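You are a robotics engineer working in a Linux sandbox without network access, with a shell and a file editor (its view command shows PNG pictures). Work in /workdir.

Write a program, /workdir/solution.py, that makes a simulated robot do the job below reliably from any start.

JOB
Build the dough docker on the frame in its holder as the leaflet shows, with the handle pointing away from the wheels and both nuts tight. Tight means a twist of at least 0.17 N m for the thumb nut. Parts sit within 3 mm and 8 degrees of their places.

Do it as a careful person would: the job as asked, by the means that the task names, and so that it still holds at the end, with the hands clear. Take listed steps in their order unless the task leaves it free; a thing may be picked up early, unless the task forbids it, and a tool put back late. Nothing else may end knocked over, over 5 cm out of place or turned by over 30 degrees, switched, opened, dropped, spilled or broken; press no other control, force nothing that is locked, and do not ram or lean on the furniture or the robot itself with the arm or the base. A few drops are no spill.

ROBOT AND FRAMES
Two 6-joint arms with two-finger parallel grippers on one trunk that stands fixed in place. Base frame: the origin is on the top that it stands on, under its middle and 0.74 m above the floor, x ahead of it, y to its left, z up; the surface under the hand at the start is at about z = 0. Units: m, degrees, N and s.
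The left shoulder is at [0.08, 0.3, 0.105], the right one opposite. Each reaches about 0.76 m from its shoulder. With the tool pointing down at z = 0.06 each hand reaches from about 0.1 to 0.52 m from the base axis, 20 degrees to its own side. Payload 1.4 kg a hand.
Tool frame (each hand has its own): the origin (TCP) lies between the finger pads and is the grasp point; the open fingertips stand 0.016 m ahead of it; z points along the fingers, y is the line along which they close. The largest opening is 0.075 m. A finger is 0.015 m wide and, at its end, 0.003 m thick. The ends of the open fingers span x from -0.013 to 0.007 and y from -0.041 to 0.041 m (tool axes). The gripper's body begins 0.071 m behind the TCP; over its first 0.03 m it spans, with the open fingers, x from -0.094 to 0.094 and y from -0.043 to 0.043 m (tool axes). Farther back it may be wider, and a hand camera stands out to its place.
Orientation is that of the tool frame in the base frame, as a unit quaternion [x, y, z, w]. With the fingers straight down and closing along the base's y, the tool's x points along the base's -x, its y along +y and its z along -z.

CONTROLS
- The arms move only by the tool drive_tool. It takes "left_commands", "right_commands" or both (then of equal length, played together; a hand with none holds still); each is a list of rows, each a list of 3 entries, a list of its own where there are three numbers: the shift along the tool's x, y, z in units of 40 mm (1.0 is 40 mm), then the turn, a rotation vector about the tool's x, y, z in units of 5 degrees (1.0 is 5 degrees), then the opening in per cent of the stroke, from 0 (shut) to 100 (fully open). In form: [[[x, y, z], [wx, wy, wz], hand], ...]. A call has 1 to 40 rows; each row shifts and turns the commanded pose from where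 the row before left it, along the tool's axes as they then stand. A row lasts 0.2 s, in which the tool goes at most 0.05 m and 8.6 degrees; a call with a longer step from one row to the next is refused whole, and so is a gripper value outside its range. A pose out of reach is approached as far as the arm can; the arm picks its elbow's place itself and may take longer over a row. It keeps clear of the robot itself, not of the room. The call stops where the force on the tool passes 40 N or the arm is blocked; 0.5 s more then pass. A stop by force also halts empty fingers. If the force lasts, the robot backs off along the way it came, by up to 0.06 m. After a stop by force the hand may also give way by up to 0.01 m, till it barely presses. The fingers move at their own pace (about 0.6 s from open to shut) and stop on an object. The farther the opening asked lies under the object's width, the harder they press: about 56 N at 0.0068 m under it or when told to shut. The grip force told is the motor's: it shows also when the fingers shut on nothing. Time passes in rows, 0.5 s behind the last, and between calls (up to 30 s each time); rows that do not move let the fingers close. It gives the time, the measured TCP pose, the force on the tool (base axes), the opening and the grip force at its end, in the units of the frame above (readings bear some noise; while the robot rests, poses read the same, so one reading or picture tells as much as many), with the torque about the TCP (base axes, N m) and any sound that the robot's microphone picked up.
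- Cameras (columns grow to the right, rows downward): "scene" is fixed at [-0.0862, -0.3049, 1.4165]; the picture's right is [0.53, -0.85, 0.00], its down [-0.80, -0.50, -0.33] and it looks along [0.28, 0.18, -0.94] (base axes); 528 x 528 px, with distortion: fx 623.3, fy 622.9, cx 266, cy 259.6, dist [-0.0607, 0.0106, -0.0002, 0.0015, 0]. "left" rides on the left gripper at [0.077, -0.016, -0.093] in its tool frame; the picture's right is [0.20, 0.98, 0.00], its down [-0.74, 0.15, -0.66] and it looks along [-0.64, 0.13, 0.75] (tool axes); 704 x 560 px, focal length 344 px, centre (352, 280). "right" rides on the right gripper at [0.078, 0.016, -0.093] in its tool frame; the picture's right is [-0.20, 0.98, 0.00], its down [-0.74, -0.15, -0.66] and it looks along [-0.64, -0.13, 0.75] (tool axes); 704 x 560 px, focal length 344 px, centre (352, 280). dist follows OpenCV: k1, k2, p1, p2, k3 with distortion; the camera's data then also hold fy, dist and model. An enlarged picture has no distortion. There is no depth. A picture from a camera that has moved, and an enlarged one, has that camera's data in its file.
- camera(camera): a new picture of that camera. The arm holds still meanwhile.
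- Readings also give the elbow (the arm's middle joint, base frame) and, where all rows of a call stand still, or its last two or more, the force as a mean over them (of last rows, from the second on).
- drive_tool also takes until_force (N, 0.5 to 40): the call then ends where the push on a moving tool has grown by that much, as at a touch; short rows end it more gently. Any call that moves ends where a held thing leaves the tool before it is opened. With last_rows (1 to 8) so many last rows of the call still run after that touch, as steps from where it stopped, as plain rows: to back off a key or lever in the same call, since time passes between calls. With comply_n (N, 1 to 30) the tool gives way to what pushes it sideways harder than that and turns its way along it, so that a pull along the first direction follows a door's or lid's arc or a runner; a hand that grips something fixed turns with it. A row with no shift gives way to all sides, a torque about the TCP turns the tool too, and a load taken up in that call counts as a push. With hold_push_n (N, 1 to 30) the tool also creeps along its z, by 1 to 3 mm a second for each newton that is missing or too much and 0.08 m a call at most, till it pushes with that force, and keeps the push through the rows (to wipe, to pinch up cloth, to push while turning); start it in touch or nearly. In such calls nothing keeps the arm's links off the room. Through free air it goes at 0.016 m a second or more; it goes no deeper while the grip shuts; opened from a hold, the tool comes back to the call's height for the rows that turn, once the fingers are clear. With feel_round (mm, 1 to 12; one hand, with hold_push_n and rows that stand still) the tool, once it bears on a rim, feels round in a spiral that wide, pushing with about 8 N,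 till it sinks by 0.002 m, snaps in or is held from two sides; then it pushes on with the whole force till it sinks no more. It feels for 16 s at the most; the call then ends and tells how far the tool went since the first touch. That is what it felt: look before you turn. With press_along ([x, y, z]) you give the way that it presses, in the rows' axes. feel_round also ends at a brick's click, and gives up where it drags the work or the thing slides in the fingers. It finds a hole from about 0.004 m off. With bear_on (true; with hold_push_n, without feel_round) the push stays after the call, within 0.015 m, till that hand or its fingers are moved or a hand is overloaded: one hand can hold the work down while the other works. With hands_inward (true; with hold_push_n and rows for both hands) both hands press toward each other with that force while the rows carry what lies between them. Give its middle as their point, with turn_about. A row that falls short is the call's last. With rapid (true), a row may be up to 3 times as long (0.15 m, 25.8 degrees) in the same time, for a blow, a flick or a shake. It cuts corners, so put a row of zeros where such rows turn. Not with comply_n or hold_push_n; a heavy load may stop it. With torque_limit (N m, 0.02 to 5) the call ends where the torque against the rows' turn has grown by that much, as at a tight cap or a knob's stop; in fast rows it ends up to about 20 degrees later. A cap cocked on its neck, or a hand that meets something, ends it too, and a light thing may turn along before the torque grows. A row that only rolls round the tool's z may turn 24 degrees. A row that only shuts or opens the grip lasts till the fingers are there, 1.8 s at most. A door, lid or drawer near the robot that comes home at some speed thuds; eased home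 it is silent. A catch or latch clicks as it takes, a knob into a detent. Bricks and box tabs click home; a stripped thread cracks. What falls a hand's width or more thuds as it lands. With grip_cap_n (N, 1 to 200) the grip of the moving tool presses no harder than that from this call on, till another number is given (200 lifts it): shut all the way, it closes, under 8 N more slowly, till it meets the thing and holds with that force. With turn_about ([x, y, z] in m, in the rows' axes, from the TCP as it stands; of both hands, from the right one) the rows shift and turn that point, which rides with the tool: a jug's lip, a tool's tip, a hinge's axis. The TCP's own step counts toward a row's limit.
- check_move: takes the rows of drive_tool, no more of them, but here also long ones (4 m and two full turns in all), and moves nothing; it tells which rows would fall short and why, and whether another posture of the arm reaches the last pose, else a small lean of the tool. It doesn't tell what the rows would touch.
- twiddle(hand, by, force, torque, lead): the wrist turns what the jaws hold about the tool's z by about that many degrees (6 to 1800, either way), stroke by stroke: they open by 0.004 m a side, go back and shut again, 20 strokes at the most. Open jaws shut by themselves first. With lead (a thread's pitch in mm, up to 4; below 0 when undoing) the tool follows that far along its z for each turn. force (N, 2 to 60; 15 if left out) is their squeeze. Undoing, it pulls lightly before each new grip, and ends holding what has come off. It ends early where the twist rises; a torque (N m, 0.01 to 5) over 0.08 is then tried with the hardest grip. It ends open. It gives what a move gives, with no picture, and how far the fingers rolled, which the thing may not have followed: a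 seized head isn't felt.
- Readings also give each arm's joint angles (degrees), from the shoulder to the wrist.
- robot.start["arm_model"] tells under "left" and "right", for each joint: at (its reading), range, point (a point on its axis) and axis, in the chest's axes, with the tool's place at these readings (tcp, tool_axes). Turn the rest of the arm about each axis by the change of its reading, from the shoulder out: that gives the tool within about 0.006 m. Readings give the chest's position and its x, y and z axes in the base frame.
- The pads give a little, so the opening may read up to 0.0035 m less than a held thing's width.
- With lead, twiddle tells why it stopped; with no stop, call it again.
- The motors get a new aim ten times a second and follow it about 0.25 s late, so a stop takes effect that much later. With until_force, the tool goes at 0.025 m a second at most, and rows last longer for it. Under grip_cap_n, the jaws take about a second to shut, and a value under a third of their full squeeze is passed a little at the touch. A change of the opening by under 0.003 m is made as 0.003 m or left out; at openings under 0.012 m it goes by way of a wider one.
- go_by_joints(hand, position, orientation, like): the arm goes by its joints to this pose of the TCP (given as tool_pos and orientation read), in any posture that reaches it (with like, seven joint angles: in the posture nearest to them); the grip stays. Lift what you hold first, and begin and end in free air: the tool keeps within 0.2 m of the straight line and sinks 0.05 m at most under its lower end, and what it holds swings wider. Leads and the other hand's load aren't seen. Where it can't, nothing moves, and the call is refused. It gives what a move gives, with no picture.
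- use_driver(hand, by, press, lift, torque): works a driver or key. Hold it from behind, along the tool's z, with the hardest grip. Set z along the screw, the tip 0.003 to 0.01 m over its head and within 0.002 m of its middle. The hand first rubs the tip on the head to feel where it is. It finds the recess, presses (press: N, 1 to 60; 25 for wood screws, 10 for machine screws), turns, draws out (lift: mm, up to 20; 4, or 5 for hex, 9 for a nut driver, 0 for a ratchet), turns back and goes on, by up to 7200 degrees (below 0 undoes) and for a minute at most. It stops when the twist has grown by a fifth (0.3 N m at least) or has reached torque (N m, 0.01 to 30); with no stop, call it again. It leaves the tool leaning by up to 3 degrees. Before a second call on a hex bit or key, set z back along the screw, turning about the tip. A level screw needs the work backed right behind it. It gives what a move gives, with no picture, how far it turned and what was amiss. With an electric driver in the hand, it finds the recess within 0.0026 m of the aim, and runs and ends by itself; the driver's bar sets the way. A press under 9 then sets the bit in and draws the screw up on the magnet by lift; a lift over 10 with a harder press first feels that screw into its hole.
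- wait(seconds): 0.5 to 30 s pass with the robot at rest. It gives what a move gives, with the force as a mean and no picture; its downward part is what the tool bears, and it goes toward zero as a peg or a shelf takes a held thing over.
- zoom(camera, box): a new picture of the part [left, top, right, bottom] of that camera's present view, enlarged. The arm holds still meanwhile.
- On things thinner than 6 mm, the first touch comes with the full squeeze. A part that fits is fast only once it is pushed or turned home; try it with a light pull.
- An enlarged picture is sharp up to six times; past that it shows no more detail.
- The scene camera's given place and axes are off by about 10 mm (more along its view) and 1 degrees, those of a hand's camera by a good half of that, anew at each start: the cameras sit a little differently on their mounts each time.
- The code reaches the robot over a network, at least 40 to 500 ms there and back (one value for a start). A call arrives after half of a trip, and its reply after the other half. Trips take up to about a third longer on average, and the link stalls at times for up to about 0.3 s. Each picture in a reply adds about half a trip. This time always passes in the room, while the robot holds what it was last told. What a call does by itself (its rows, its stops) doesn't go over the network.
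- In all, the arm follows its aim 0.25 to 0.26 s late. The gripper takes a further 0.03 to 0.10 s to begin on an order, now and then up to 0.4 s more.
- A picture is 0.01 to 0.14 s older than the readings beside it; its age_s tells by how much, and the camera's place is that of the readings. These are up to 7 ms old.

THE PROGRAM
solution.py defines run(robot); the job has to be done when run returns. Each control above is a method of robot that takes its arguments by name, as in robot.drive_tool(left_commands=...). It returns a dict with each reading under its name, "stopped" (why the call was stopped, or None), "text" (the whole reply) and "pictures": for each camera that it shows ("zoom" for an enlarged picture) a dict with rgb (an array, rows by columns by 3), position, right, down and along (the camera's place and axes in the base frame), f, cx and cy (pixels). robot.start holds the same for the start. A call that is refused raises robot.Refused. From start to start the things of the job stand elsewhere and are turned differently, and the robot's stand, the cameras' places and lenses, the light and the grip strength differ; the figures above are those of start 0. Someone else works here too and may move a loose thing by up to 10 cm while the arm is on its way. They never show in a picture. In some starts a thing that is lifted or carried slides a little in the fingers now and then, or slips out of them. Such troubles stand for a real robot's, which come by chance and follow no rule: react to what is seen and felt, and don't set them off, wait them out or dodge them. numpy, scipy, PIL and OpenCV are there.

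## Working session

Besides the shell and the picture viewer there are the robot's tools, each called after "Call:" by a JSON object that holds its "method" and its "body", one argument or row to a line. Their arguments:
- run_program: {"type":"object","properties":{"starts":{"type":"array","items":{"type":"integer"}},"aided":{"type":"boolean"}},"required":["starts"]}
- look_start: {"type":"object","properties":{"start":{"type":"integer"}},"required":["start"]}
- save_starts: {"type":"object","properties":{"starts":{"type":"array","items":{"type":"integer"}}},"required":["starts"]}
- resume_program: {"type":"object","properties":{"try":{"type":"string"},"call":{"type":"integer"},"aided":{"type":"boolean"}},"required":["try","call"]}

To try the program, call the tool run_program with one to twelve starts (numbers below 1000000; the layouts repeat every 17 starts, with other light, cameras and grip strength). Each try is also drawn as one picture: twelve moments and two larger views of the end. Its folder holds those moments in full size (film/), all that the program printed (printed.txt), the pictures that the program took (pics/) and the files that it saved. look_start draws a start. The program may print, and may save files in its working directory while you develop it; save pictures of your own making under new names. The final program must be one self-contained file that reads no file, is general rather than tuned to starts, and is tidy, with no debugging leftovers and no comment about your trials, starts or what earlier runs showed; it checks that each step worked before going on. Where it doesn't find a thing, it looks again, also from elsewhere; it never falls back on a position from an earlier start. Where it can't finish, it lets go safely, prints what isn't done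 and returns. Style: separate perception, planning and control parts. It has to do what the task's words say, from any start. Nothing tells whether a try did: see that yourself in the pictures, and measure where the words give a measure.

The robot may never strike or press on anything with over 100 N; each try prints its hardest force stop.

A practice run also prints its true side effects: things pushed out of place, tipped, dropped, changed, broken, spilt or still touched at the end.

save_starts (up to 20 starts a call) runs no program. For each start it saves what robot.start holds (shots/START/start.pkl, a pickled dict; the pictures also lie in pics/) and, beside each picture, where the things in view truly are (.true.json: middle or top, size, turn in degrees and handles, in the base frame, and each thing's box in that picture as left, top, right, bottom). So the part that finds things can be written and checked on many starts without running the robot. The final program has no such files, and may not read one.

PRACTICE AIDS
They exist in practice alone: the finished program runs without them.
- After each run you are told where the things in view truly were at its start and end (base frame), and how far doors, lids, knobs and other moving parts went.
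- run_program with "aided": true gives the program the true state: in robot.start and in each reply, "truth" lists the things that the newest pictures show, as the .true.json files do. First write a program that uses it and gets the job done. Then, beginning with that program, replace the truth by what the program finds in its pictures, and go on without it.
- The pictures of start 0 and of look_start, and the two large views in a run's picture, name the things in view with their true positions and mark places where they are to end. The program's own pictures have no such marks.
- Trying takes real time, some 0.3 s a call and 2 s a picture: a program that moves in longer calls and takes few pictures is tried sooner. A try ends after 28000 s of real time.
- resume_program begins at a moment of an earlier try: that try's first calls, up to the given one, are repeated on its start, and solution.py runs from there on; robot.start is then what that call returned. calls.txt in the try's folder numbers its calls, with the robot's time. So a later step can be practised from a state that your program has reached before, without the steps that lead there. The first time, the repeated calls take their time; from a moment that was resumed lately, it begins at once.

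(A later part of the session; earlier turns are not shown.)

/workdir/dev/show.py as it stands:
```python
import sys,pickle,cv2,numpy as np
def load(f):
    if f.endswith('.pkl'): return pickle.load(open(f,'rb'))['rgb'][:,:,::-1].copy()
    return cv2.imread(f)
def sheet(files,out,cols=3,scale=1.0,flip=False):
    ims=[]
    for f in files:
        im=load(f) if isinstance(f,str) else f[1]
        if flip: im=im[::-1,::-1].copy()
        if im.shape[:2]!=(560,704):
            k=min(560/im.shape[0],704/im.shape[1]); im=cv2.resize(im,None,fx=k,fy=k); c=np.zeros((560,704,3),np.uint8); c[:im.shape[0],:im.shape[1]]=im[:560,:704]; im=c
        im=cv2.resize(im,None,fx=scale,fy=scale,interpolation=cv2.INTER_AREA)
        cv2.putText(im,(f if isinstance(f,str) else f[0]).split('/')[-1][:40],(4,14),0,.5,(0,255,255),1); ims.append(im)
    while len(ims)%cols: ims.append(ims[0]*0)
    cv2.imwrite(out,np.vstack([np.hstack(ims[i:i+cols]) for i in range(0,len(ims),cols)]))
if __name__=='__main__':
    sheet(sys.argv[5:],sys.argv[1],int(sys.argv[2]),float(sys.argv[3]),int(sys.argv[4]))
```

```bash
cd /workdir/dev && cat src/h_hand.py src/i_crew.py src/j_survey.py
```

```text
# =============================================================================
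# Control: one hand
# =============================================================================
ROW_SHIFT, ROW_TURN = 0.04, 7.5       # the longest row used
ROWS_PER_CALL = 40


class Setback(Exception):
    """A step did not go as planned; the job looks again and retries."""


class Unfinished(Exception):
    """A step cannot be done, and retrying would not help."""


class Hand:
    """Drives one arm with its gripper, and takes pictures with its camera."""

    def __init__(self, robot, side):
        self.robot, self.side, self.arm = robot, side, Arm(side, robot.start)
        self.reply = robot.start
        self.anchor()
        self.asked = MAX_OPENING
        self.held = self.hold = None     # the part in the fingers, and its pose in the tool's axes
        self.shunned = []                # poses that it failed to take

    def anchor(self):
        """Takes the command to be where the tool is, as at the start and after a stop."""
        self.aim = self.reading          # the commanded pose
        self.course = self.joints        # where the joints would stand if the hand touched nothing
        self.bias = np.zeros(6)          # by how much the command has to lead that, apart from friction
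        self.moves = 0                   # through free air, that the bias was learnt from

    @property
    def reading(self):
        return read_pose(self.reply, self.side)

    @property
    def joints(self):
        return self.arm.read_joints(self.reading)

    @property
    def tool(self):
        return self.arm.tool(self.joints)

    @property
    def opening(self):
        return self.reply[f"{self.side}_width"] / MM

    @property
    def strain(self):
        """How far the command lies beyond the tool, in the base frame."""
        return (self.arm.tool(self.course) - self.tool)[:3, 3]

    @property
    def holding(self):
        return self.held is not None and -4.5 < self.opening - self.held.width < 3

    def rows(self, aims):
        steps = [inverse(a) @ b for a, b in zip([self.aim, *aims], aims)]
        return {f"{self.side}_commands": [[(step[:3, 3] / 0.04).tolist(), (turn_vector(step[:3, :3]) / 5).tolist(),
                                           100 * self.asked / MAX_OPENING] for step in steps]}

    def refusals(self, way, beyond=()):
        """Asks the robot whether it would refuse the way to its end, and whether any of the joint angles beyond it."""
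        corners = np.array([self.joints, *way])
        lengths = np.append(0, np.cumsum(np.abs(np.diff(corners, axis=0)).max(1) + 1e-6))
        marks = np.linspace(0, lengths[-1], min(ROWS_PER_CALL - len(beyond), int(lengths[-1] / 5) + 2))
        joints = np.column_stack([np.interp(marks, lengths, column) for column in corners.T])
        try:
            text = self.robot.check_move(**self.rows(self.arm.reading(np.vstack([joints, *beyond]))))["text"]
        except self.robot.Refused:
            return True, False
        short = re.search(r"fall short: row ([\d, ]+)", text)
        rows = np.array(re.findall(r"\d+", short.group(1)) if short else [], int)
        note("   refusal", text[:60], "...", text[text.find("("):][:70]) if short else 0  # DBG
        return bool(np.any(rows < len(joints))), bool(np.any(rows >= len(joints)))

    def drive(self, aims, **options):
        """Plays one row for each commanded pose; tells why it was stopped, if it was."""
        for first in range(0, len(aims), ROWS_PER_CALL):
            batch = aims[first:first + ROWS_PER_CALL]
            try:
                self.reply = self.robot.drive_tool(**self.rows(batch), **options)
            except self.robot.Refused as refusal:
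                raise Setback(f"the {self.side} arm refused a move: {refusal}") from None
            self.aim = batch[-1]
            if self.reply["stopped"]:
                self.anchor()
                return self.reply["stopped"]
        return None

    def follow(self, way, pace=1.0, opening=None, **options):
        """Runs through these joint angles, easing in and out; a new opening is reached first."""
        corners = [self.course, *way]
        if self.arm.slack(np.array(corners[1:])).min() < -1:
            raise Setback(f"the {self.side} arm cannot reach that far")
        joints = np.vstack([np.linspace(a, b, int(np.abs(b - a).max() / 2) + 2) for a, b in zip(corners, corners[1:])])
        poses = self.arm.reading(joints)
        rows = np.cumsum([0] + [max(distance(a, b) / ROW_SHIFT, turn_between(a, b) / ROW_TURN) / pace + 1e-9
                                for a, b in zip(poses, poses[1:])])
        speeds = np.ones(1)
        while speeds.sum() < rows[-1]:
            ramp = np.arange(len(speeds) + 1)
            speeds = np.minimum(1, 0.4 * (1 + np.minimum(ramp, ramp[::-1])))
        marks = np.append(0, np.cumsum(speeds)) / speeds.sum() * rows[-1]
        joints = np.column_stack([np.interp(marks, rows, column) for column in joints.T])
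        aims, sense = [], np.zeros(6)
        if opening is not None:
            aims, self.asked = [self.aim], opening
        for before, after in zip(joints, joints[1:]):
            sense = np.clip(sense + (after - before) / 0.12, -1, 1)
            aims.append(self.arm.reading(after + self.bias + sense * self.arm.friction(after)))
        self.course = joints[-1]
        return self.drive(aims, **options)

    def travel(self, way, pace=1.0, **options):
        """Follows a way through free air."""
        self.course = self.joints
        stopped = self.follow(way, pace, **options)
        if stopped:
            raise Setback(stopped)
        if "out of reach" not in self.reply["text"]:
            self.moves += 1
            self.bias += (self.course - self.joints) * max(0.15, 1 / (self.moves + 0.3))
        elif np.linalg.norm(self.strain) > 6 * MM:
            raise Setback(f"the {self.side} arm fell short")

    def line(self, goal):
        """Joint angles along the straight line of the tool from its course to the goal."""
        start = self.arm.tool(self.course)
        count = int(max(distance(start, goal) / 0.008, turn_between(start, goal) / 4)) + 1
        return self.arm.joints_for(np.array([blend(start, goal, (k + 1) / count) for k in range(count)]))

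    def glide(self, goal, pace=0.5, **options):
        self.course = self.joints
        self.travel(self.line(goal), pace, **options)

    def press(self, goal, pace=0.25, **options):
        """Moves the command along a straight line, whether or not the tool can follow."""
        return self.follow(self.line(goal), pace, **options)

    def settle(self, goal, tolerance, point=(0, 0, 0), tries=3):
        """Goes to the goal, and tries anew till that point of the tool is within the tolerance (twice that in height)."""
        for _ in range(tries):
            self.glide(goal, 0.3)
            miss = carried(self.tool, point) - carried(goal, point)
            note("   settle", miss / MM)  # DBG
            if np.linalg.norm(miss * (1, 1, 0.5)) < tolerance:
                break

    def shift(self, shift, pace=0.6):
        """Goes straight by that shift, or by as much of it as is in reach."""
        joints = self.arm.joints_for(np.array([shifted(self.tool, share * shift) for share in np.linspace(0, 1, 12)]))
        reached = int(np.cumprod(self.arm.slack(joints) > -0.5).sum())
        if np.linalg.norm(shift) > MM and reached > 1:
            self.travel(joints[1:reached], pace)

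    def rise(self, height, pace=0.6):
        self.shift(max(height, 0) * UP, pace)

    def open_to(self, opening, force=200):
        self.asked = float(np.clip(opening, 0, MAX_OPENING))
        self.drive([self.aim], grip_cap_n=force)

    def look(self, point=None, zoom=2.0, wide=False):
        """A view from the camera: wide, enlarged round a point, or both."""
        lens, pictures = self.arm.lens, []
        if point is not None:
            half = lens.size / zoom / 2
            middle = np.clip(lens.project(carried(inverse(self.arm.camera(self.joints)), point)), half, lens.size - half)
            corners = np.concatenate([middle - half, middle + half]).astype(int).tolist()
            pictures.append(self.robot.zoom(camera=self.side, box=corners)["pictures"]["zoom"])
        if point is None or wide:
            pictures.append(self.robot.camera(camera=self.side)["pictures"][self.side])
        view = View([Picture.of(data) for data in pictures])
        joints = self.arm.read_joints(camera_pose(pictures[0]) @ inverse(self.arm.read_mount))
        return Shot(self.arm, joints, view.behind(finger_shape(round(self.opening)), inverse(self.arm.camera_in_tool)))


# =============================================================================
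# Control: both hands in the scene
# =============================================================================
class Crew:
    def __init__(self, robot):
        self.hands = [Hand(robot, side) for side in ("left", "right")]
        self.scene = Scene()

    def other(self, hand):
        return self.hands[1 - self.hands.index(hand)]

    def room(self, hand, alone=False, margin=3.0):
        """The hand's free room, with the other hand where it is, or else parked."""
        other = self.other(hand)
        joints = other.arm.joints_for(parking(other.arm)) if alone else other.joints
        return Room(hand.arm, self.scene, other.arm, joints, hand.shunned, margin)

    def rooms(self, margin=3.0):
        return [self.room(hand, True, margin) for hand in self.hands]

    def way(self, hand, T, beyond=()):
        """A free way to that pose that the robot accepts, along with the poses beyond it; None if there is none."""
        load = part_balls(hand.held, hand.hold) if hand.held else None
        beyond = [hand.arm.joints_for(further) for further in beyond]
        if beyond and hand.arm.slack(np.array(beyond)).min() < -1:
            return None
        routes = self.room(hand).routes(hand.joints, hand.arm.joints_for(T), max(hand.opening, hand.asked), load)
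        for way in itertools.islice(routes, 10):
            on_the_way, at_the_end = hand.refusals(way, beyond)
            if at_the_end:
                break
            if not on_the_way:
                return way
        return None

    def go(self, hand, poses):
        """Goes to the first of the poses that there is a way to; tells whether there was any."""
        for T in poses:
            way = self.way(hand, T)
            if way is not None:
                hand.travel(way)
                return True
        return False

    def park(self, hand):
        T = parking(hand.arm)
        if distance(hand.tool, T) > 0.02 and not self.go(hand, [T]):
            hand.rise(0.04)
            if not self.go(hand, [T]):
                raise Setback(f"no free way for the {hand.side} arm to stand aside")


# =============================================================================
# Control: looking round
# =============================================================================
# Poses of the left hand (x, y, z, heading, tilt) that see its half of the table; the right hand mirrors them.
ROUND_OF_VIEWS = ((0.40, 0.33, 0.17, 3, 20), (0.30, 0.33, 0.17, 5, 5), (0.17, 0.12, 0.15, -65, 0),
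                  (0.27, 0.15, 0.17, -35, 5), (0.27, 0.30, 0.15, -95, 0), (0.24, 0.48, 0.15, -55, 0))
# Poses that see the frame from close by: distance short of it, height, heading from the arm's own, tilt.
CALIBRATION_VIEWS = ((0.12, 0.19, 0, 20), (0.07, 0.195, 0, 35), (0.02, 0.195, 45, 45), (0.02, 0.195, -45, 45),
                     (0.04, 0.2, 0, 55))
SPARE_VIEWS = ((0.14, 0.18, 30, 25), (0.14, 0.18, -30, 25), (0.17, 0.15, 0, 35))
MOST_GLANCES = 30


class Survey:
    """Finds the cameras, the frame, the errors of the arms and the parts."""

    def __init__(self, crew):
        self.crew, self.scene = crew, crew.scene
        self.calibration = Calibration([hand.arm for hand in crew.hands])
        self.shots = []

    def maps(self):
        cover = self.scene.cover()
        return [TableMap(shot, cover) for shot in self.shots]

    def look_round(self):
        for hand in self.crew.hands:
            self.find_camera(hand)
        for hand in self.crew.hands:
            self.shots.append(hand.look())
            side = hand.arm.outward
            for x, y, z, heading, tilt in ROUND_OF_VIEWS:
                if self.crew.go(hand, [tool_pose((x, y * side, z), heading * side, tilt)]):
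                    self.shots.append(hand.look())
        self.find_frame()
        for hand in self.crew.hands:
            self.crew.park(self.crew.other(hand))
            self.calibrate(hand)
        self.scene.leaflet = find_leaflet(self.shots)
        maps = self.maps()
        find_parts(maps, self.scene, fallen=False)
        self.search(maps)

    @staticmethod
    def find_camera(hand):
        """Finds where the camera sits on the hand, from how it sees the fingers."""
        views = {}
        for opening in (MAX_OPENING, 0):
            hand.open_to(opening)
            views[opening] = View(hand.look(hand.tool[:3, 3], 2.4, wide=True).view.pictures)
        fit = fit_mount(hand.arm, views.pop(0), views)
        note("mount", hand.side, fit.support, (inverse(fit.pose) - hand.arm.read_mount)[:3, 3] / MM)  # DBG
        hand.arm.mount = inverse(fit.pose)

    def find_frame(self):
        self.scene.leaflet = find_leaflet(self.shots)
        first = self.maps()
        for maps in itertools.chain([first], ([table] for table in self.glances(first))):
            self.scene.holder = self.scene.frame = find_holder(maps)
            if self.scene.holder is not None:
                return
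        raise Unfinished("the frame is not to be seen")

    def calibrate(self, hand):
        for number, (back, height, aside, tilt) in enumerate(CALIBRATION_VIEWS + SPARE_VIEWS):
            count, place = self.calibration.count(hand.arm), self.scene.holder[:3, 3]
            if number >= len(CALIBRATION_VIEWS) and count >= 3:
                break
            heading = heading_of(place - hand.arm.base)
            T = tool_pose(place - back * direction(heading) + height * UP, heading + aside, tilt)
            if not np.isfinite(self.crew.room(hand).cost(T[None], 0)[0]) or not self.crew.go(hand, [T]):
                continue
            shot = hand.look(place + 0.1 * UP, 2, wide=True)
            self.shots.append(shot)
            fit, lead = sight_holder(shot, self.scene.holder, roughly=count == 0)
            note("calib", hand.side, round(fit.support, 2), fit.count, round(lead))  # DBG
            if fit.support > 0.45:
                self.calibration.add(shot, fit, lead)
                self.scene.holder = self.scene.frame = self.calibration.holder
        note("errors", hand.arm.errors, self.calibration.place)  # DBG
        if not self.calibration.count(hand.arm):
            raise Unfinished(f"the {hand.side} camera does not make out the frame")

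    def glances(self, maps, near=None):
        """New views of the table, each time of where something that those maps miss is likeliest to be."""
        rooms = self.crew.rooms()
        odds, taken = likely_places(rooms, near), []
        for _ in range(MOST_GLANCES):
            odds = odds * np.maximum(np.prod([1 - table.seen * clearness(table.range) for table in maps], axis=0), 0.06)
            views = [(share / (1 + distance(hand.tool, T)), hand, T) for hand, room in zip(self.crew.hands, rooms)
                     for share, T in overlooks(room, odds) if not any(np.allclose(T, before) for before in taken)]
            _, hand, T = max(views, key=lambda view: view[0])
            taken.append(T)
            self.crew.park(self.crew.other(hand))
            hand.asked = 0
            maps = [TableMap(hand.look(), self.scene.cover())] if self.crew.go(hand, [T]) else []
            note("glance", hand.side, T[:3, 3], ht(T), len(maps))  # DBG
            [draw(table.shot, [], "glance") for table in maps]  # DBG
            yield from maps

    def search(self, maps=()):
        """Looks for the parts that are missing, till none is or all the table has been seen."""
        near, self.scene.lost_near = self.scene.lost_near, None
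        glances = self.glances(maps, near)
        while any(self.scene.missing(kind) for kind in STOCK) and (table := next(glances, None)):
            find_parts([table], self.scene, fallen=not maps)

    def inspect(self):
        """Checks that the finished docker stands upright in its holder."""
        middle = carried(self.scene.frame, UP * 0.09)
        for hand in self.crew.hands:
            self.crew.park(self.crew.other(hand))
            hand.asked = MAX_OPENING
            poses = lookouts(self.crew.room(hand), middle + 0.06 * UP, yaw_of(self.scene.frame))
            if self.crew.go(hand, poses[:6]):
                shot = hand.look(middle, 1.5)
                fit = locate(self.scene.assembly(), shot.view, [shot.seen(self.scene.frame)], trust(3 * MM, 2, 2), 10 * MM)
                note("inspect", fit.support, fit.count, lean_of(shot.camera @ fit.pose))  # DBG
                draw(shot, [(self.scene.assembly(), fit.pose)], "inspect")  # DBG
                if fit.support > 0.3 and lean_of(shot.camera @ fit.pose) < 6:
                    return
        raise Unfinished("the docker is not seen to stand upright in its holder")
```

```bash
cd /workdir/dev && cat src/k_pick.py src/m_job.py
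```

```text
# =============================================================================
# Control: fetching a part
# =============================================================================
GRIP_FORCE = 25
MOST_PLANS = 80
LEEWAY = 3 * MM * np.array([(0, 0, 0), (1, 0, 0), (0, 1, 0), (-1, 0, 0), (0, -1, 0)])


class Picker:
    def __init__(self, crew, survey):
        self.crew, self.scene, self.survey = crew, crew.scene, survey
        self.picked = np.eye(4)      # the tool's pose at the last grip

    def holder(self):
        """The hand that holds a part, if one does; a part that has slipped out is noted as lost."""
        for hand in self.crew.hands:
            if hand.held and not hand.holding:
                print(f"a {hand.held.name} has slipped out of the {hand.side} hand")
                self.scene.lost_near, hand.held = hand.tool[:3, 3], None
        return next((hand for hand in self.crew.hands if hand.held), None)

    def fetch(self, step):
        """Gets the step's part into a hand by a grip that can seat it: that hand, and the seated part's pose."""
        for _ in range(8):
            hand = self.holder()
            if hand and hand.held is step.kind:
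                for margin in (3, 1):
                    seats, cost = mount_costs(self.crew.room(hand, True, margin), step, inverse(hand.hold)[None])
                    note("seat", ht(seats[0] @ inverse(hand.hold)), cost[0])  # DBG
                    if cost[0] < 60:
                        return hand, seats[0]
            if hand:
                self.set_down(hand)
            self.move(step)
        raise Setback("no grip is found that can seat it")

    def clear_way(self, step):
        """Sets aside the parts that the step would shut in."""
        for _ in range(4):
            thing = None if self.holder() else shut_in_by(self.crew.rooms(), step)
            if thing is None:
                return
            self.move(next(later for later in leaflet_steps() if later.kind is thing.kind), aside=thing)

    def move(self, step, aside=None):
        """Takes up a part for the step, or the one that is to go aside, and sets it down again if the plan says so."""
        hand, transfer, out = self.approach(step, aside)
        if self.take(hand, transfer, out) and transfer.stop is not None:
            self.set_down(hand, transfer.stop)

    def parts(self, kind):
        return [thing for thing in self.scene.loose if thing.kind is kind]

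    def approach(self, step, aside):
        """Plans the next move of a part and brings the open hand over it: the hand, the plan and the way out."""
        if self.scene.lost_near is not None or not self.parts(step.kind):
            self.survey.search()
        things = [aside] if aside else self.parts(step.kind)
        if not things:
            raise Unfinished(f"no {step.kind.name} is to be seen")
        for margin in (3, 1):
            for _ in range(MOST_PLANS):
                rooms = self.crew.rooms(margin)
                transfer = plan_transfer(rooms, things, step, bool(aside))
                if transfer is None:
                    break
                hand, room = next(pair for pair in zip(self.crew.hands, rooms) if pair[0].arm is transfer.arm)
                out = ways_out(room, transfer.thing, transfer.pick[None])[0][0]
                note("PLAN", step, hand.side, transfer.thing.pose[:2, 3] / MM, ht(transfer.pick), round(transfer.cost, 1), transfer.stop is None, margin, out / MM)  # DBG
                self.crew.park(self.crew.other(hand))
                hand.asked = step.kind.width + FINGER_PLAY
                way = self.crew.way(hand, shifted(transfer.pick, out), [shifted(transfer.pick, shift) for shift in LEEWAY])
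                if way is not None:
                    hand.travel(way)
                    return hand, transfer, out
                hand.shunned.append(transfer.pick)
        for hand in self.crew.hands:
            hand.shunned.clear()
        self.forget(things[0])
        raise Setback(f"no hand can take the {step.kind.name} where it is thought to lie")

    def forget(self, thing):
        self.scene.loose.remove(thing)
        self.scene.lost_near = thing.middle

    def sight(self, hand, thing, reach):
        """Looks at a loose part from close by; tells how far it is from where it was believed to be."""
        shot = hand.look(thing.middle, 2.5 if thing.kind.length < 50 else 1.5, wide=thing.kind is HANDLE)
        seen, support = sight_part(shot, thing, reach)
        note("sight", thing.kind.name, round(support, 2), (seen - thing.pose)[:3, 3] / MM, versus(thing.kind, seen))  # DBG
        if support < 0.36:
            self.forget(thing)
            self.scene.misses.append(thing.middle)
            raise Setback(f"the {thing.kind.name} is not where it was seen")
        off, thing.pose = distance(seen, thing.pose) + 0.2 * MM * turn_between(seen, thing.pose), seen
        return off

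    def take(self, hand, transfer, out):
        """Goes down on the part, grips it and lifts it; tells if it did, for a closer look may call for a new plan."""
        thing, kind = transfer.thing, transfer.thing.kind
        grasp = inverse(thing.pose) @ transfer.pick
        try:
            for _ in range(3):
                off = self.sight(hand, thing, 25 * MM)
                if np.isinf(self.crew.room(hand, margin=0.5).cost(raised(thing.pose @ grasp, MM)[None], hand.asked, thing)[0]):
                    hand.shunned.append(transfer.pick)
                    return False
                if off < 4 * MM:
                    break
                hand.glide(shifted(thing.pose @ grasp, out))
            hand.settle(thing.pose @ grasp, 1.5 * MM, tries=2)
            self.sight(hand, thing, 6 * MM)
            if distance(hand.tool, thing.pose @ grasp) > 1.8 * MM:
                hand.settle(thing.pose @ grasp, 1.2 * MM)
            self.grip(hand, thing, thing.pose @ grasp @ inverse(transfer.grip))
        except Setback:
            hand.shunned.append(transfer.pick)
            hand.open_to(kind.width + FINGER_PLAY)
            hand.shift(out * (hand.tool[2, 3] < transfer.pick[2, 3] + out[2] / 2))
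            raise
        hand.shift(out)
        see_held(hand, hand.look(hand.tool[:3, 3], 3 if kind.length < 50 else 1.7))
        return True

    def grip(self, hand, thing, place):
        hand.open_to(0, GRIP_FORCE)
        hand.held, hand.hold, self.picked = thing.kind, inverse(hand.tool) @ place, hand.tool
        hand.hold[1, 3] -= carried(hand.hold, thing.kind.solids[0].pose[:3, 3] * (0, 0, 1))[1]
        note("gripped", hand.opening, hand.reply[hand.side + "_grip_force"])  # DBG
        if not hand.holding:
            hand.held = None
            raise Setback(f"the fingers did not close on the {thing.kind.name}")
        self.scene.loose.remove(thing)

    def set_down(self, hand, wish=None):
        """Sets the held part down: at the wished pose if it can, else upright, else as it lay."""
        kind, grip, room = hand.held, inverse(hand.hold), self.crew.room(hand, margin=1)
        places = [*resting_places(room, kind, grip)[:15], *resting_places(room, kind, grip, (self.picked @ hand.hold)[:3, :3])[:15]]
        if wish is not None and np.isfinite(room.cost(raised(wish @ grip, 3 * MM)[None], kind.width)[0]):
            places.insert(0, wish)
        for place in places:
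            way = self.crew.way(hand, raised(place @ grip, HOVER), [place @ grip])
            if way is not None:
                hand.travel(way)
                see_held(hand, hand.look(hand.tool[:3, 3], 3 if kind.length < 50 else 1.7))
                hand.glide(raised(place @ inverse(hand.hold), 6 * MM))
                hand.press(raised(place @ inverse(hand.hold), -MM), 0.15)
                hand.open_to(kind.width + RELEASE_PLAY)
                hand.held = None
                if lean_of(place) < 5:
                    self.scene.loose.append(Thing(kind, place))
                else:
                    self.scene.lost_near = place[:3, 3]
                    hand.press(hand.tool @ pose(-20 * MM * UP))
                hand.rise(HOVER)
                return
        raise Setback(f"there is no place to set the {kind.name} down")


def see_held(hand, shot):
    """Finds how the part sits in the fingers now."""
    fit = find_held(hand.held, shot.view, inverse(hand.arm.camera_in_tool), hand.hold)
    hold = hand.arm.camera_in_tool @ fit.pose
    note("held", round(fit.support, 2), fit.count, drift(hand.hold, hold)[:3] / MM, np.degrees(drift(hand.hold, hold)[3:]), versus(hand.held, shot.camera @ fit.pose))  # DBG
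    if fit.support > 0.25:
        hand.hold = hold
    return fit


# =============================================================================
# Control: the job
# =============================================================================
class Job:
    def __init__(self, robot):
        self.crew = Crew(robot)
        self.survey = Survey(self.crew)
        self.picker = Picker(self.crew, self.survey)

    @property
    def steps_left(self):
        return leaflet_steps()[len(self.crew.scene.mounted):]

    def build(self):
        if not self.crew.scene.things():  # DBG
            self.survey.look_round()
        while self.steps_left:
            checkpoint(self, "step")  # DBG
            self.do(self.steps_left[0])
        self.survey.inspect()

    def do(self, step):
        for _ in range(ATTEMPTS):
            try:
                if step.kind is HANDLE:
                    self.picker.clear_way(step)
                hand, goal = self.picker.fetch(step)
                (Screwing if step.kind is NUT else Mounting)(self.crew, hand, step, goal).run()
            except Setback as setback:
                print(f"{step}: {setback}")
                note("SETBACK", setback)  # DBG
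            if step not in self.steps_left:
                return
        raise Unfinished(f"{ATTEMPTS} attempts have failed")

    def leave(self):
        """Sets down what is still held, and takes both hands clear."""
        for hand in self.crew.hands:
            try:
                if self.picker.holder() is hand:
                    self.picker.set_down(hand)
                self.crew.park(hand)
            except Setback as setback:
                print(f"the {hand.side} hand is not clear: {setback}")


def run(robot):
    job = Job(robot)
    job = begin(robot)  # DBG
    try:
        job.build()
        print("The dough docker is built, and both nuts are tight.")
    except (Setback, Unfinished) as trouble:
        print(f"Stopped: {trouble}. Not done: {'; '.join(map(str, job.steps_left)) or 'the last check'}.")
    job.leave()
```

```bash
cd /workdir/dev && cat src/l_mount.py
```

```text
# =============================================================================
# Control: putting a part on the frame; heights are of its underside, in mm over the frame's foot
# =============================================================================
SEAT_TOLERANCE = 2.0
NUT_SINKS = 3.0           # a nut slides that far onto its stud before the thread takes
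NUT_PITCH = 1.0
NUT_CLEAR = 50.0          # the opening while the hand goes back
TIGHT_TORQUE = 0.25       # N m; well over the twist asked for, and under that at which the pads slip
SHORT_STROKE = 35.0       # degrees, once the nut has begun to resist
MOST_TURNS = 11
ATTEMPTS = 6


class Mounting:
    """Lines the held part up with its post, slides it down, lets it go and checks that it sits."""

    def __init__(self, crew, hand, step, goal):
        self.crew, self.scene, self.hand, self.step, self.kind = crew, crew.scene, hand, step, step.kind
        self.assembly = self.scene.assembly()
        self.seat = inverse(self.scene.frame) @ goal
        self.frame = self.scene.frame        # as this hand finds it in its present posture
        self.watcher = None
        self.level = STUD_TOP                # of the part, as last known

    def tool_at(self, height, spin=0.0, frame=None):
        """The tool's pose with the part at that height, plumb over or under the middle of the stud."""
        middle = (SHOULDER + STUD_TOP) / 2
        part = (self.frame if frame is None else frame) @ raised(self.seat, (middle - self.step.z) * MM)
        return spun_about_z(raised(part, (height - middle) * MM), spin) @ inverse(self.hand.hold)

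    def height(self, frame=None):
        part = (self.hand.tool @ self.hand.hold)[:3, 3]
        return carried(inverse(self.frame if frame is None else frame), part)[2] / MM

    def run(self):
        self.arrive()
        try:
            self.put_on()
            self.hand.held = None
        except Setback:
            if self.hand.holding or not self.has_dropped_on():
                self.withdraw()
                raise
        self.finish()
        self.scene.mounted.append(Thing(self.kind, self.scene.frame @ self.seat))
        self.withdraw()

    def arrive(self, offset=0.0):
        """Brings the hand over the stud; the offset (mm) tells how much lower than the part's underside it may hang."""
        self.crew.park(self.crew.other(self.hand))
        self.watcher, self.frame = None, self.scene.frame
        poses = np.array([self.tool_at(STUD_TOP + height - offset) for height in APPROACH])
        handy = np.isfinite(self.crew.room(self.hand, margin=1).cost(poses, self.hand.asked))
        if not self.crew.go(self.hand, poses[handy]):
            self.hand.shunned.append(poses[0])
            raise Setback("there is no way to the frame")

    def put_on(self):
        self.aim()
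        if self.kind is LINK:
            self.pass_edge(STUD_TOP, 7)
        else:
            self.frame = self.pass_edge(STUD_TOP, STUD_TOP - SHOULDER - 5)
            self.pass_edge(SHOULDER, 7)
        self.slide_down(self.lowest())
        self.hand.open_to(self.kind.width + RELEASE_PLAY)

    def aim(self):
        if self.kind in (HANDLE, LINK, NUT):
            self.call_watcher()
        self.frame = self.sight_frame()
        self.hand.glide(self.tool_at(STUD_TOP + 5), 0.3)
        self.frame = self.sight_frame()

    def finish(self):
        """Fastens the part that is on its post; it cannot be fetched anew, so setbacks are dealt with here."""
        for attempt in range(ATTEMPTS):
            try:
                if self.fasten(afresh=attempt > 0):
                    return
            except Setback as setback:
                print(f"{self.step}: {setback}")
                note("SETBACK", setback)  # DBG
        raise Unfinished(f"the {self.kind.name} is on its post, but not home")

    def fasten(self, afresh):
        """Tells whether the part sits on its seat; from the second time on, it is first pushed down."""
        if afresh:
            self.push()
        for _ in range(2):      # at the first look it may still be sliding
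            self.level = self.height_on_post(self.step.z - 1, self.level + 4)
            if self.level < self.step.z + SEAT_TOLERANCE:
                return True
        return False

    def push(self):
        """Pushes the part down with the fingertips of whichever hand has room for that."""
        self.withdraw()
        part = Thing(self.kind, self.scene.frame @ self.seat)
        self.scene.loose.append(part)
        try:
            plans = [(*plan_push(self.crew.room(hand, alone=True), self.step), hand) for hand in self.crew.hands]
            tool, cost, hand = min(plans, key=lambda plan: plan[1])
            note("PUSH", hand.side, ht(tool), cost)  # DBG
            if not np.isfinite(cost):
                raise Setback("no hand has room to push it down")
            self.hand, hand.hold, hand.asked = hand, inverse(tool) @ part.pose, TIPS.width + RELEASE_PLAY
            part.pose = raised(part.pose, (self.level - self.step.z) * MM)
            self.arrive(offset=self.kind.height)
        finally:
            self.scene.loose.remove(part)
        for height in (self.level + 12, self.level + 4):
            found = self.sight_on_post(hand, self.frame, self.step.z - 1, self.level + 4)
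            if found:
                self.level, self.frame = found
            hand.glide(self.tool_at(height), 0.4)
        self.slide_down(self.step.z - 4)
        hand.rise(6 * MM, 0.3)

    def withdraw(self):
        self.hand.rise((STUD_TOP + APPROACH[0] - self.height()) * MM, 0.3 if self.hand.holding else 0.7)
        self.dismiss_watcher()

    def dismiss_watcher(self):
        if self.watcher:
            self.crew.park(self.watcher)
            self.watcher = None

    def call_watcher(self):
        """Brings the other hand's camera to where it sees the part from the side."""
        if not self.watcher:
            watcher, part = self.crew.other(self.hand), (self.hand.tool @ self.hand.hold)[:3, 3]
            watcher.asked = MAX_OPENING
            across = heading_of(part - self.hand.arm.camera(self.hand.joints)[:3, 3])
            if self.crew.go(watcher, lookouts(self.crew.room(watcher), part - 0.02 * UP, across)[:6]):
                self.watcher = watcher

    def sight_frame(self):
        """Where the frame stands for the hand, from how the cameras see the held part stand to it."""
        hand, kind = self.hand, self.kind
        if not hand.holding:
            raise Setback(f"the {kind.name} is no longer in the fingers")
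        shot = hand.look((hand.tool @ hand.hold)[:3, 3] - 0.01 * UP, 2)
        held = see_held(hand, shot)
        stand = locate(self.assembly, shot.view.behind(kind.shape, held.pose), [shot.seen(self.frame)],
                       trust(2 * MM, 0.7, 0.7), 6 * MM)
        note("frame", round(stand.support, 2), stand.count, rel(held, stand), versus(None, shot.camera @ stand.pose))  # DBG
        draw(shot, [(kind.shape, held.pose), (self.assembly, stand.pose)], "aim")  # DBG
        sightings = [(held, stand)] if min(held.support, stand.support) > 0.25 else []
        frame, part = shot.camera @ stand.pose if sightings else self.frame, hand.tool @ hand.hold
        if not sightings:
            self.call_watcher()
        if self.watcher:
            shot = self.watcher.look(part[:3, 3] - 0.01 * UP, 3.5)
            held, stand = watch_held(shot, self.assembly, self.scene.frame, kind, finger_shape(round(hand.opening)),
                                     inverse(frame) @ part, hand.hold)
            note("watch", round(stand.support, 2), round(held.support, 2), held.count, rel(held, stand))  # DBG
            draw(shot, [(kind.shape, held.pose), (self.assembly, stand.pose)], "watch")  # DBG
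            if min(held.support, stand.support) > 0.3:
                sightings.append((held, stand))
        if not sightings:
            raise Setback(f"the frame is not seen under the {kind.name}")
        seen = frame @ relative_pose(sightings)
        note("fused", rel(relative_pose(sightings)), true_place(kind))  # DBG
        hand.hold = inverse(hand.tool) @ pose(part[:3, 3], seen[:3, :3])
        return shifted(frame, part[:3, 3] - seen[:3, 3])

    def pass_edge(self, edge, depth):
        """Slides the part that far (mm) past an edge of its post; where the frame is then seen to stand."""
        hand = self.hand
        for _ in range(4):
            hand.settle(self.tool_at(edge + 3), 1.0 * MM, hand.hold[:3, 3])
            stopped = hand.press(self.tool_at(edge - depth), 0.2)
            frame = self.sight_frame()
            note("EDGE", edge, stopped, self.height(frame), hand.strain / MM)  # DBG
            if self.height(frame) < edge - min(depth - 3.7, 3):
                return frame
            hand.rise((edge + 6 - self.height(frame)) * MM, 0.2)
            self.call_watcher()
            self.frame = self.sight_frame()
            hand.glide(self.tool_at(edge + 5), 0.3)
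            self.frame = self.sight_frame()
        raise Setback(f"the {self.kind.name} does not go onto its post")

    def lowest(self):
        """The height down to which the hand has room to carry the part."""
        left = free_descent(self.crew.room(self.hand, margin=1), self.step,
                            (self.scene.frame @ self.seat @ inverse(self.hand.hold))[None])[0][0]
        return min(self.step.z + left / MM - 2, SHOULDER if self.kind is LINK else SHOULDER - 7)

    def slide_down(self, bottom):
        top = self.height()
        for height in np.linspace(top, bottom, int(abs(top - bottom) / 28) + 2)[1:]:
            stopped = self.hand.press(self.tool_at(height))
            note("down", round(height), self.hand.strain / MM, self.hand.reply[self.hand.side + "_wrist_force"], tru(self.kind.name.split()[-1], "frame")[-90:])  # DBG
            if stopped or self.hand.strain[2] < -7 * MM:
                break
        self.level = self.height()

    def sight_on_post(self, hand, frame, low, high):
        """The height of the part that is let go on its post, and where the frame stands; None if it is not seen."""
        low, high = (low - self.step.z) * MM, (high - self.step.z) * MM
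        middle = carried(frame @ self.seat, UP * (low + high + self.kind.height * MM) / 2)
        shot = hand.look(middle, 2 if high - low < 0.03 else 1.3)
        part, stand = find_on_post(shot, self.assembly, frame, self.kind, self.seat, low, high)
        relative = inverse(stand.pose) @ part.pose
        note("POST", round(part.support, 2), part.count, round(stand.support, 2), rel(relative), "seat", self.step.z)  # DBG
        if min(part.support, stand.support) < 0.28 or part.count < 25:
            return None
        return relative[2, 3] / MM, shot.camera @ stand.pose

    def height_on_post(self, low, high):
        """How high the part is on its post; where this hand cannot tell, the other one looks."""
        found = self.sight_on_post(self.hand, self.frame, low, high)
        if found is None:
            self.call_watcher()
            found = self.watcher and self.sight_on_post(self.watcher, self.scene.frame, low, high)
        if found is None:
            raise Setback(f"the {self.kind.name} is not seen on its post")
        return found[0]

    def has_dropped_on(self):
        """Whether a part that has left the fingers is on its post all the same."""
        self.hand.open_to(self.kind.width + RELEASE_PLAY)
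        self.withdraw()
        high = STUD_TOP - NUT_SINKS if self.kind is NUT else max(self.step.z, SHOULDER - 10)
        poses = lookouts(self.crew.room(self.hand), carried(self.scene.frame @ self.seat, 0.04 * UP), yaw_of(self.scene.frame))
        found = self.crew.go(self.hand, poses[:6]) and self.sight_on_post(self.hand, self.scene.frame, self.step.z - 1, high + 1)
        if found:
            self.level, self.hand.held = found[0], None
        return bool(found)


class Screwing(Mounting):
    """Sets a nut on its stud and turns it down, stroke by stroke, till the twist stops the hand twice running."""

    def put_on(self):
        self.aim()
        self.pass_edge(STUD_TOP, NUT_SINKS + 2)
        self.level = STUD_TOP - NUT_SINKS

    def return_to_nut(self):
        self.hand.open_to(NUT_CLEAR)
        self.withdraw()
        self.arrive()
        for above in (6, 0):
            found = self.sight_on_post(self.hand, self.frame, self.step.z - 1, STUD_TOP - NUT_SINKS + 1)
            if found is None:
                raise Setback("the thumb nut is not seen on its stud")
            self.level, self.frame = found
            self.hand.glide(self.tool_at(self.level + above), 0.3)

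    def stroke_span(self):
        """How far the hand has room to turn clockwise."""
        angles = np.arange(0, 200, 5)
        room = self.crew.room(self.hand)
        cost = np.max([room.cost(np.array([self.tool_at(height, -angle, self.scene.frame) for angle in angles]), NUT_CLEAR)
                       for height in (self.step.z, STUD_TOP)], axis=0)
        return angles[max(6, np.argmax(np.append(cost, np.inf) > max(8, cost[0] + 1)) - 1)]

    def fasten(self, afresh):
        hand = self.hand
        if afresh or distance(hand.tool, self.tool_at(self.level)) > 10 * MM:
            self.return_to_nut()
        self.dismiss_watcher()
        span = self.stroke_span()
        frames = [self.frame, self.frame]        # as found from both ends of the stroke

        def arc(height, start, end):
            return hand.arm.joints_for(np.array([self.tool_at(height, -angle, blend(*frames, angle / span))
                                                 for angle in np.linspace(start, end, 25)]))

        def look(end, height):
            found = self.sight_on_post(hand, frames[end], height - 2, height + 2)
            if found:
                frames[end] = blend(frames[end], found[1], 0.7)
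            return found[0] if found else height

        height, total, stops = self.level, 0, []
        checkpoint(None, "fasten", [self.hand.side, self.step.x, self.seat, self.frame])  # DBG
        while total < MOST_TURNS * 360:
            push = 2.0 if height > STUD_TOP - NUT_SINKS - 0.6 else 0.3
            pace, squeeze = (0.9, 6.5) if height > self.step.z + 0.9 else (0.5, 10)
            end = min(span, SHORT_STROKE) if any(stops[-3:]) else span
            stopped = hand.follow(arc(height - push, 0, end), pace, NUT.width - squeeze, grip_cap_n=200, torque_limit=TIGHT_TORQUE)
            turned = np.clip(wrap(yaw_of(self.frame @ self.seat) - yaw_of(hand.tool @ hand.hold) - 90) + 90, 0, span)
            note("STROKE", len(stops), round(turned), "of", end, hand.opening, hand.reply[hand.side + "_grip_force"], hand.strain / MM, hand.reply[hand.side + "_wrist_torque"], stopped, tru("nut", "frame"))  # DBG
            height, total = max(self.step.z, height - NUT_PITCH * turned / 360), total + max(turned, 30)
            stops.append(bool(stopped) and "torque" in stopped)
            hand.open_to(NUT_CLEAR)
            if sum(stops[-3:]) >= 2 and turned < SHORT_STROKE and height < self.step.z + 1.5:
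                return True
            if turned > span - 5 and len(stops) % 6 == 1:
                height = look(1, height)
            hand.follow(arc(height, turned, 0))
            height = look(0, height)
        raise Unfinished("the thumb nut does not come tight")
```

```bash
cd /workdir/dev && cat hook.py cpl.py t42.py t48.py && cat t13.py | head -60; ls /workdir/runs/023_start13 /workdir/runs/023_start13/dbg | head -30
```

```text
# ---------------------------------------------------------------- development harness
import builtins, json, os, pickle, sys, time, traceback
np.set_printoptions(precision=1, suppress=True, linewidth=200)
NAMES = {'docker wheel': WHEEL, 'spacer ring': RING, 'long sleeve': SLEEVE, 'docker handle': HANDLE, 'top link': LINK, 'thumb nut': NUT}
KINDS = {k.name: k for k in STOCK}
class Dev:
    calls = 0; clock = 0; truth = []; log = None; job = None; state = None
class Counted:
    def __init__(self, robot, start):
        self.robot, self.start, self.Refused = robot, start, robot.Refused
    def __getattr__(self, name):
        def call(**kw):
            Dev.calls += 1
            r = getattr(self.robot, name)(**kw)
            Dev.clock = r.get('clock', Dev.clock)
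            if r.get('truth'): Dev.truth = r['truth']
            for l in r.get('text', '').splitlines():
                if not l.startswith(('clock', 'left_', 'right_', 'chest', 'left joints allow', 'right joints allow')) and name not in ('zoom', 'camera', 'check_move'): note('  >', l[:250])
            return r
        return call
def tru(*names):
    return ' | '.join('%s %s y%.0f t%s' % (t['name'].split()[-1], (np.array(t['centre']) * 1e3).round().astype(int), t['yaw'], t.get('tilt')) for t in sorted(Dev.truth, key=lambda t: (t['name'] == 'docker frame', t['centre'][2])) if t['name'].split()[-1] in names and abs(t['centre'][2]) > .024)
def note(*a):
    print('%4d %5.0f' % (Dev.calls, Dev.clock), *[round(float(x), 2) if isinstance(x, (float, np.floating)) else x for x in a], file=Dev.log, flush=True)
def ht(T): return '%.0f/%.0f' % (wrap(heading_of(T[:3, 1]) - 90), np.degrees(np.arctan2(T[:3, 2] @ np.cross(T[:3, 1], UP), -T[2, 2])))
def versus(kind, T):
    mid = carried(T, kind.solids[0].pose[:3, 3] if kind else (0, 0, .0815))
    c = [t for t in Dev.truth if NAMES.get(t['name'], 0) is kind or (kind is None and t['name'] == 'docker frame')]
    if not c: return ''
    t = min(c, key=lambda t: np.linalg.norm(mid - t['centre']))
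    return 'est-true %s yaw %.1f true tilt %s est %.1f' % ((mid - t['centre']) / MM, wrap(yaw_of(T) - t['yaw'], (kind.spin or 1e-3) if kind else 360), t.get('tilt'), lean_of(T))
def draw(shot, items, name):
    pic = shot.view.pictures[0]; im = pic.rgb[:, :, ::-1].copy()
    for k, (shape, T) in enumerate(items):
        for p, P, n in View([pic], shot.view.blind).edges(shape, T):
            for u in p.project(P): cv2.circle(im, (int(round(u[0] * 16)), int(round(u[1] * 16))), 12, [(255, 0, 255), (0, 255, 255), (255, 255, 0)][k % 3], -1, cv2.LINE_AA, 4)
    os.makedirs('dbg', exist_ok=True); cv2.imwrite('dbg/%04d_%s.jpg' % (Dev.calls, name), im)
    pickle.dump(dict(side=shot.arm.side, joints=shot.joints, pics=[(cv2.imencode('.png', p.rgb)[1], p.focal, p.centre) for p in shot.view.pictures], blind=shot.view.blind.solids, camera=shot.camera,
                     cit=shot.arm.camera_in_tool, poses=[T for _, T in items], truth=Dev.truth, mounted=len(Dev.job.crew.scene.mounted)), open('dbg/%04d_%s.pkl' % (Dev.calls, name), 'wb'))
def plain(x):
    if isinstance(x, Kind): return ('@kind', x.name)
    if isinstance(x, Thing): return ('@Thing', {k: plain(v) for k, v in vars(x).items()})
    if isinstance(x, list): return [plain(v) for v in x]
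    return x
def revive(x):
    if isinstance(x, tuple) and x and isinstance(x[0], str):
        if x[0] == '@kind': return KINDS[x[1]]
        if x[0] == '@Thing': return Thing(**{k: revive(v) for k, v in x[1].items()})
    if isinstance(x, list): return [revive(v) for v in x]
    return x
def checkpoint(_, name, extra=None):
    crew = Dev.job.crew
    s = dict(name=name, calls=Dev.calls, extra=plain(extra), scene={k: plain(v) for k, v in vars(crew.scene).items()},
             hands=[dict({k: plain(v) for k, v in vars(h).items() if k not in ('robot', 'arm', 'reply')}, reply={k: v for k, v in h.reply.items() if k != 'pictures'}) for h in crew.hands],
             arms=[(h.arm.mount, h.arm.errors) for h in crew.hands])
    os.makedirs('cp', exist_ok=True); pickle.dump(s, open('cp/%04d.pkl' % Dev.calls, 'wb')); note('checkpoint', name, Dev.calls, 'real %.0f cpu %.0f' % (time.time() - Dev.t0, time.process_time()))
def begin(robot):
    Dev.log = open('log.txt', 'w'); Dev.t0 = time.time()
    if 'arm_model' in robot.start and robot.start['clock'] == 0:
        pickle.dump(robot.start, open('start.pkl', 'wb')); Dev.truth = robot.start.get('truth') or []
        Dev.job = Job(Counted(robot, robot.start))
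        return Dev.job
    s = pickle.load(open(RESUME, 'rb'))
    job = Dev.job = Job(Counted(robot, pickle.load(open(ORIGIN, 'rb')))); Dev.calls = s['calls']
    vars(job.crew.scene).update({k: revive(v) for k, v in s['scene'].items()})
    for h, d, (m, e) in zip(job.crew.hands, s['hands'], s['arms']):
        vars(h).update({k: revive(v) for k, v in d.items()}); h.arm.mount = m; h.arm.set_errors(e)
    Dev.state = (s['name'], revive(s['extra']))
    if 'experiment' in globals(): experiment(job, Dev.state)
    return job
def true_place(kind):
    f = [t for t in Dev.truth if t['name'] == 'docker frame']; c = [t for t in Dev.truth if NAMES.get(t['name'], 0) is kind and t['centre'][2] > .1]
    if not f or not c: return ''
    f = f[0]; t = max(c, key=lambda t: t['centre'][2]); p = carried(inverse(upright(np.array(f['centre']) - .0815 * UP, f['yaw'])), t['centre']) / MM
    return 'true mid %s tilt %s frame tilt %s' % (p.round(1), t.get('tilt'), f.get('tilt'))
def rel(a, b=None):
    T = a if b is None else inverse(b.pose) @ a.pose
    return '%s lean %s' % ((T[:3, 3] / MM).round(1), np.degrees(T[:2, 2]).round(1))
_run = run
def run(robot):
    try: _run(robot)
    except Exception:
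        traceback.print_exc(file=Dev.log); Dev.log.flush(); print('FAILED', traceback.format_exc()[-500:])
    note('END real %.0f cpu %.0f' % (time.time() - Dev.t0, time.process_time()))
"""load a checkpoint offline"""
from dv import *
load_src(globals(),'m')
exec(open('/workdir/dev/hook.py').read().split('_run = run')[0])
class Fake:
    Refused=Exception
    def __init__(s,start): s.start=start
def load_cp(run,call):
    global RESUME,ORIGIN
    d=glob.glob('/workdir/runs/'+run)[0]; RESUME='%s/cp/%04d.pkl'%(d,call); o=d
    while not os.path.exists(o+'/start.pkl'): o=re.search(r"ORIGIN = '(.*)/start.pkl'",open(o+'/solution.py').read()).group(1)
    ORIGIN=o+'/start.pkl'
    cwd=os.getcwd(); os.chdir('/tmp'); job=begin(Fake({'clock':1})); os.chdir(cwd); Dev.log=sys.stdout
    return job
import sys,pickle,cv2,numpy as np
from show import sheet
def raw(f,k=0): return cv2.imdecode(pickle.load(open(f,'rb'))['pics'][k][0],1)[:,:,::-1].copy()
if __name__=='__main__':
    sheet([(f,raw(f)) for f in sys.argv[4:]],sys.argv[1],int(sys.argv[2]),float(sys.argv[3]))
from t13 import *
st=pk('/workdir/shots/5/start.pkl'); arms=[Arm(h,st) for h in ('left','right')]; s=Scene(); s.holder=s.frame=upright((.45,0,0),-90); arm=arms[0]
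for kind,r,az in [(WHEEL,68,52)]+[(k,r,az) for k in (RING,WHEEL,SLEEVE,NUT) for r,az in ((58,-8),(62,-35),(75,-55),(90,-62),(90,62),(110,-75),(80,0))]:
    th=Thing(kind,upright(np.append(arm.base[:2],0)+direction(float(az))*r*MM)); s.loose=[th]; o=''
    for a,b in (arms,arms[::-1]):
      for m in (3,1):
        room=Room(a,s,b,park(b),margin=m); picks,cost=pick_costs(room,th); k=cost.argmin(); o+='  | %s m%d '%(a.side[0],m)+('%s c%.0f n%d'%(ht(picks[k]),cost[k],np.isfinite(cost).sum()) if np.isfinite(cost[k]) else '-')
    print(kind.name,r,az,o)
from dv import *
load_src(globals(),'g')
import time
NAMES={'docker wheel':WHEEL,'spacer ring':RING,'long sleeve':SLEEVE,'docker handle':HANDLE,'top link':LINK,'thumb nut':NUT}
def true_pose(t):
    c=np.array(t['centre']); c[2]=0 if t['name']!='top link' else .012
    if t['name']=='docker handle': c=c-direction(float(t['yaw']))*.055
    if t['name']=='leaflet': return upright(c-direction(t['yaw']+90.)*.0965,t['yaw']+90)
    return upright(c,t['yaw'])
def truth_of(n):
    T={}
    for f in glob.glob(f'/workdir/shots/{n}/pics/*.true.json'):
        j=json.load(open(f))
        for t in (j if isinstance(j,list) else j['things']): T[(t['name'],tuple(t['centre']))]=t
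    if os.path.exists(f'/workdir/runs/007_start{n}/truth.json'): T={i:t for i,t in enumerate(json.load(open(f'/workdir/runs/007_start{n}/truth.json')))}
    return list(T.values())
def true_scene(T):
    s=Scene()
    for t in T:
        if t['name'] in NAMES: s.loose.append(Thing(NAMES[t['name']],true_pose(t)))
        if t['name']=='docker frame': s.frame=s.holder=true_pose(t)
        if t['name']=='leaflet': s.leaflet=true_pose(t)
        if t['name']=='top link': s.rest=raised(true_pose(t),-.012)
    return s
def park(a): return a.joints_for(parking(a))
def ht(T): return '%4.0f/%3.0f'%(heading_of(T[:3,1])-90 if 1 else 0, np.degrees(np.arctan2(T[:3,2]@np.cross(T[:3,1],UP),-T[2,2])))
if __name__=='__main__':
  for n in map(int,sys.argv[1:]):
    st=pk(f'/workdir/shots/{n}/start.pkl'); arms=[Arm(h,st) for h in ('left','right')]; s=true_scene(truth_of(n)); print('layout',n,len(s.loose),s.leaflet is not None)
    for step in leaflet_steps():
      for k in range(4):
        t=time.time(); rooms=[Room(a,s,b,park(b)) for a,b in (arms,arms[::-1])]
        th=[x for x in s.loose if x.kind is step.kind]
        if not th: print('  missing',step.kind.name); break
        p=plan_transfer(rooms,th,step)
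        if not p: print('  %-12s NONE'%step.kind.name,[x.pose[:2,3] for x in th],[mount_costs(r,step)[1].min().round(1) for r in rooms],[[pick_costs(r,x)[1].min().round(1) for r in rooms] for x in th]); s.loose.remove(th[0]); break
        if not p.mounts or p.cost>3 or step.kind in(HANDLE,LINK): print('  %-12s %-5s'%(step.kind.name,p.arm.side),p.thing.pose[:2,3],'pick',ht(p.pick),'put',ht(p.goal@p.grip),p.grip[:3,3].round(3)*1e3,'cost %.1f  %.1fs'%(p.cost,time.time()-t),'' if p.mounts else p.goal[:2,3])
        if p.mounts: s.loose.remove(p.thing); break
        p.thing.pose=p.goal
      s.mounted.append(Thing(step.kind,s.frame@step.seat))
/workdir/runs/023_start13:
calls.txt
cp
dbg
film
film.png
log.txt
pics
printed.txt
solution.py
start.pkl

/workdir/runs/023_start13/dbg:
0099_sight.jpg
0099_sight.pkl
0101_sight.jpg
0101_sight.pkl
0108_aim.jpg
0108_aim.pkl
0110_aim.jpg
0110_aim.pkl
0113_aim.jpg
0113_aim.pkl
0116_aim.jpg
0116_aim.pkl
0121_post.jpg
0121_post.pkl
0125_sight.jpg
0125_sight.pkl
0128_sight.jpg
```

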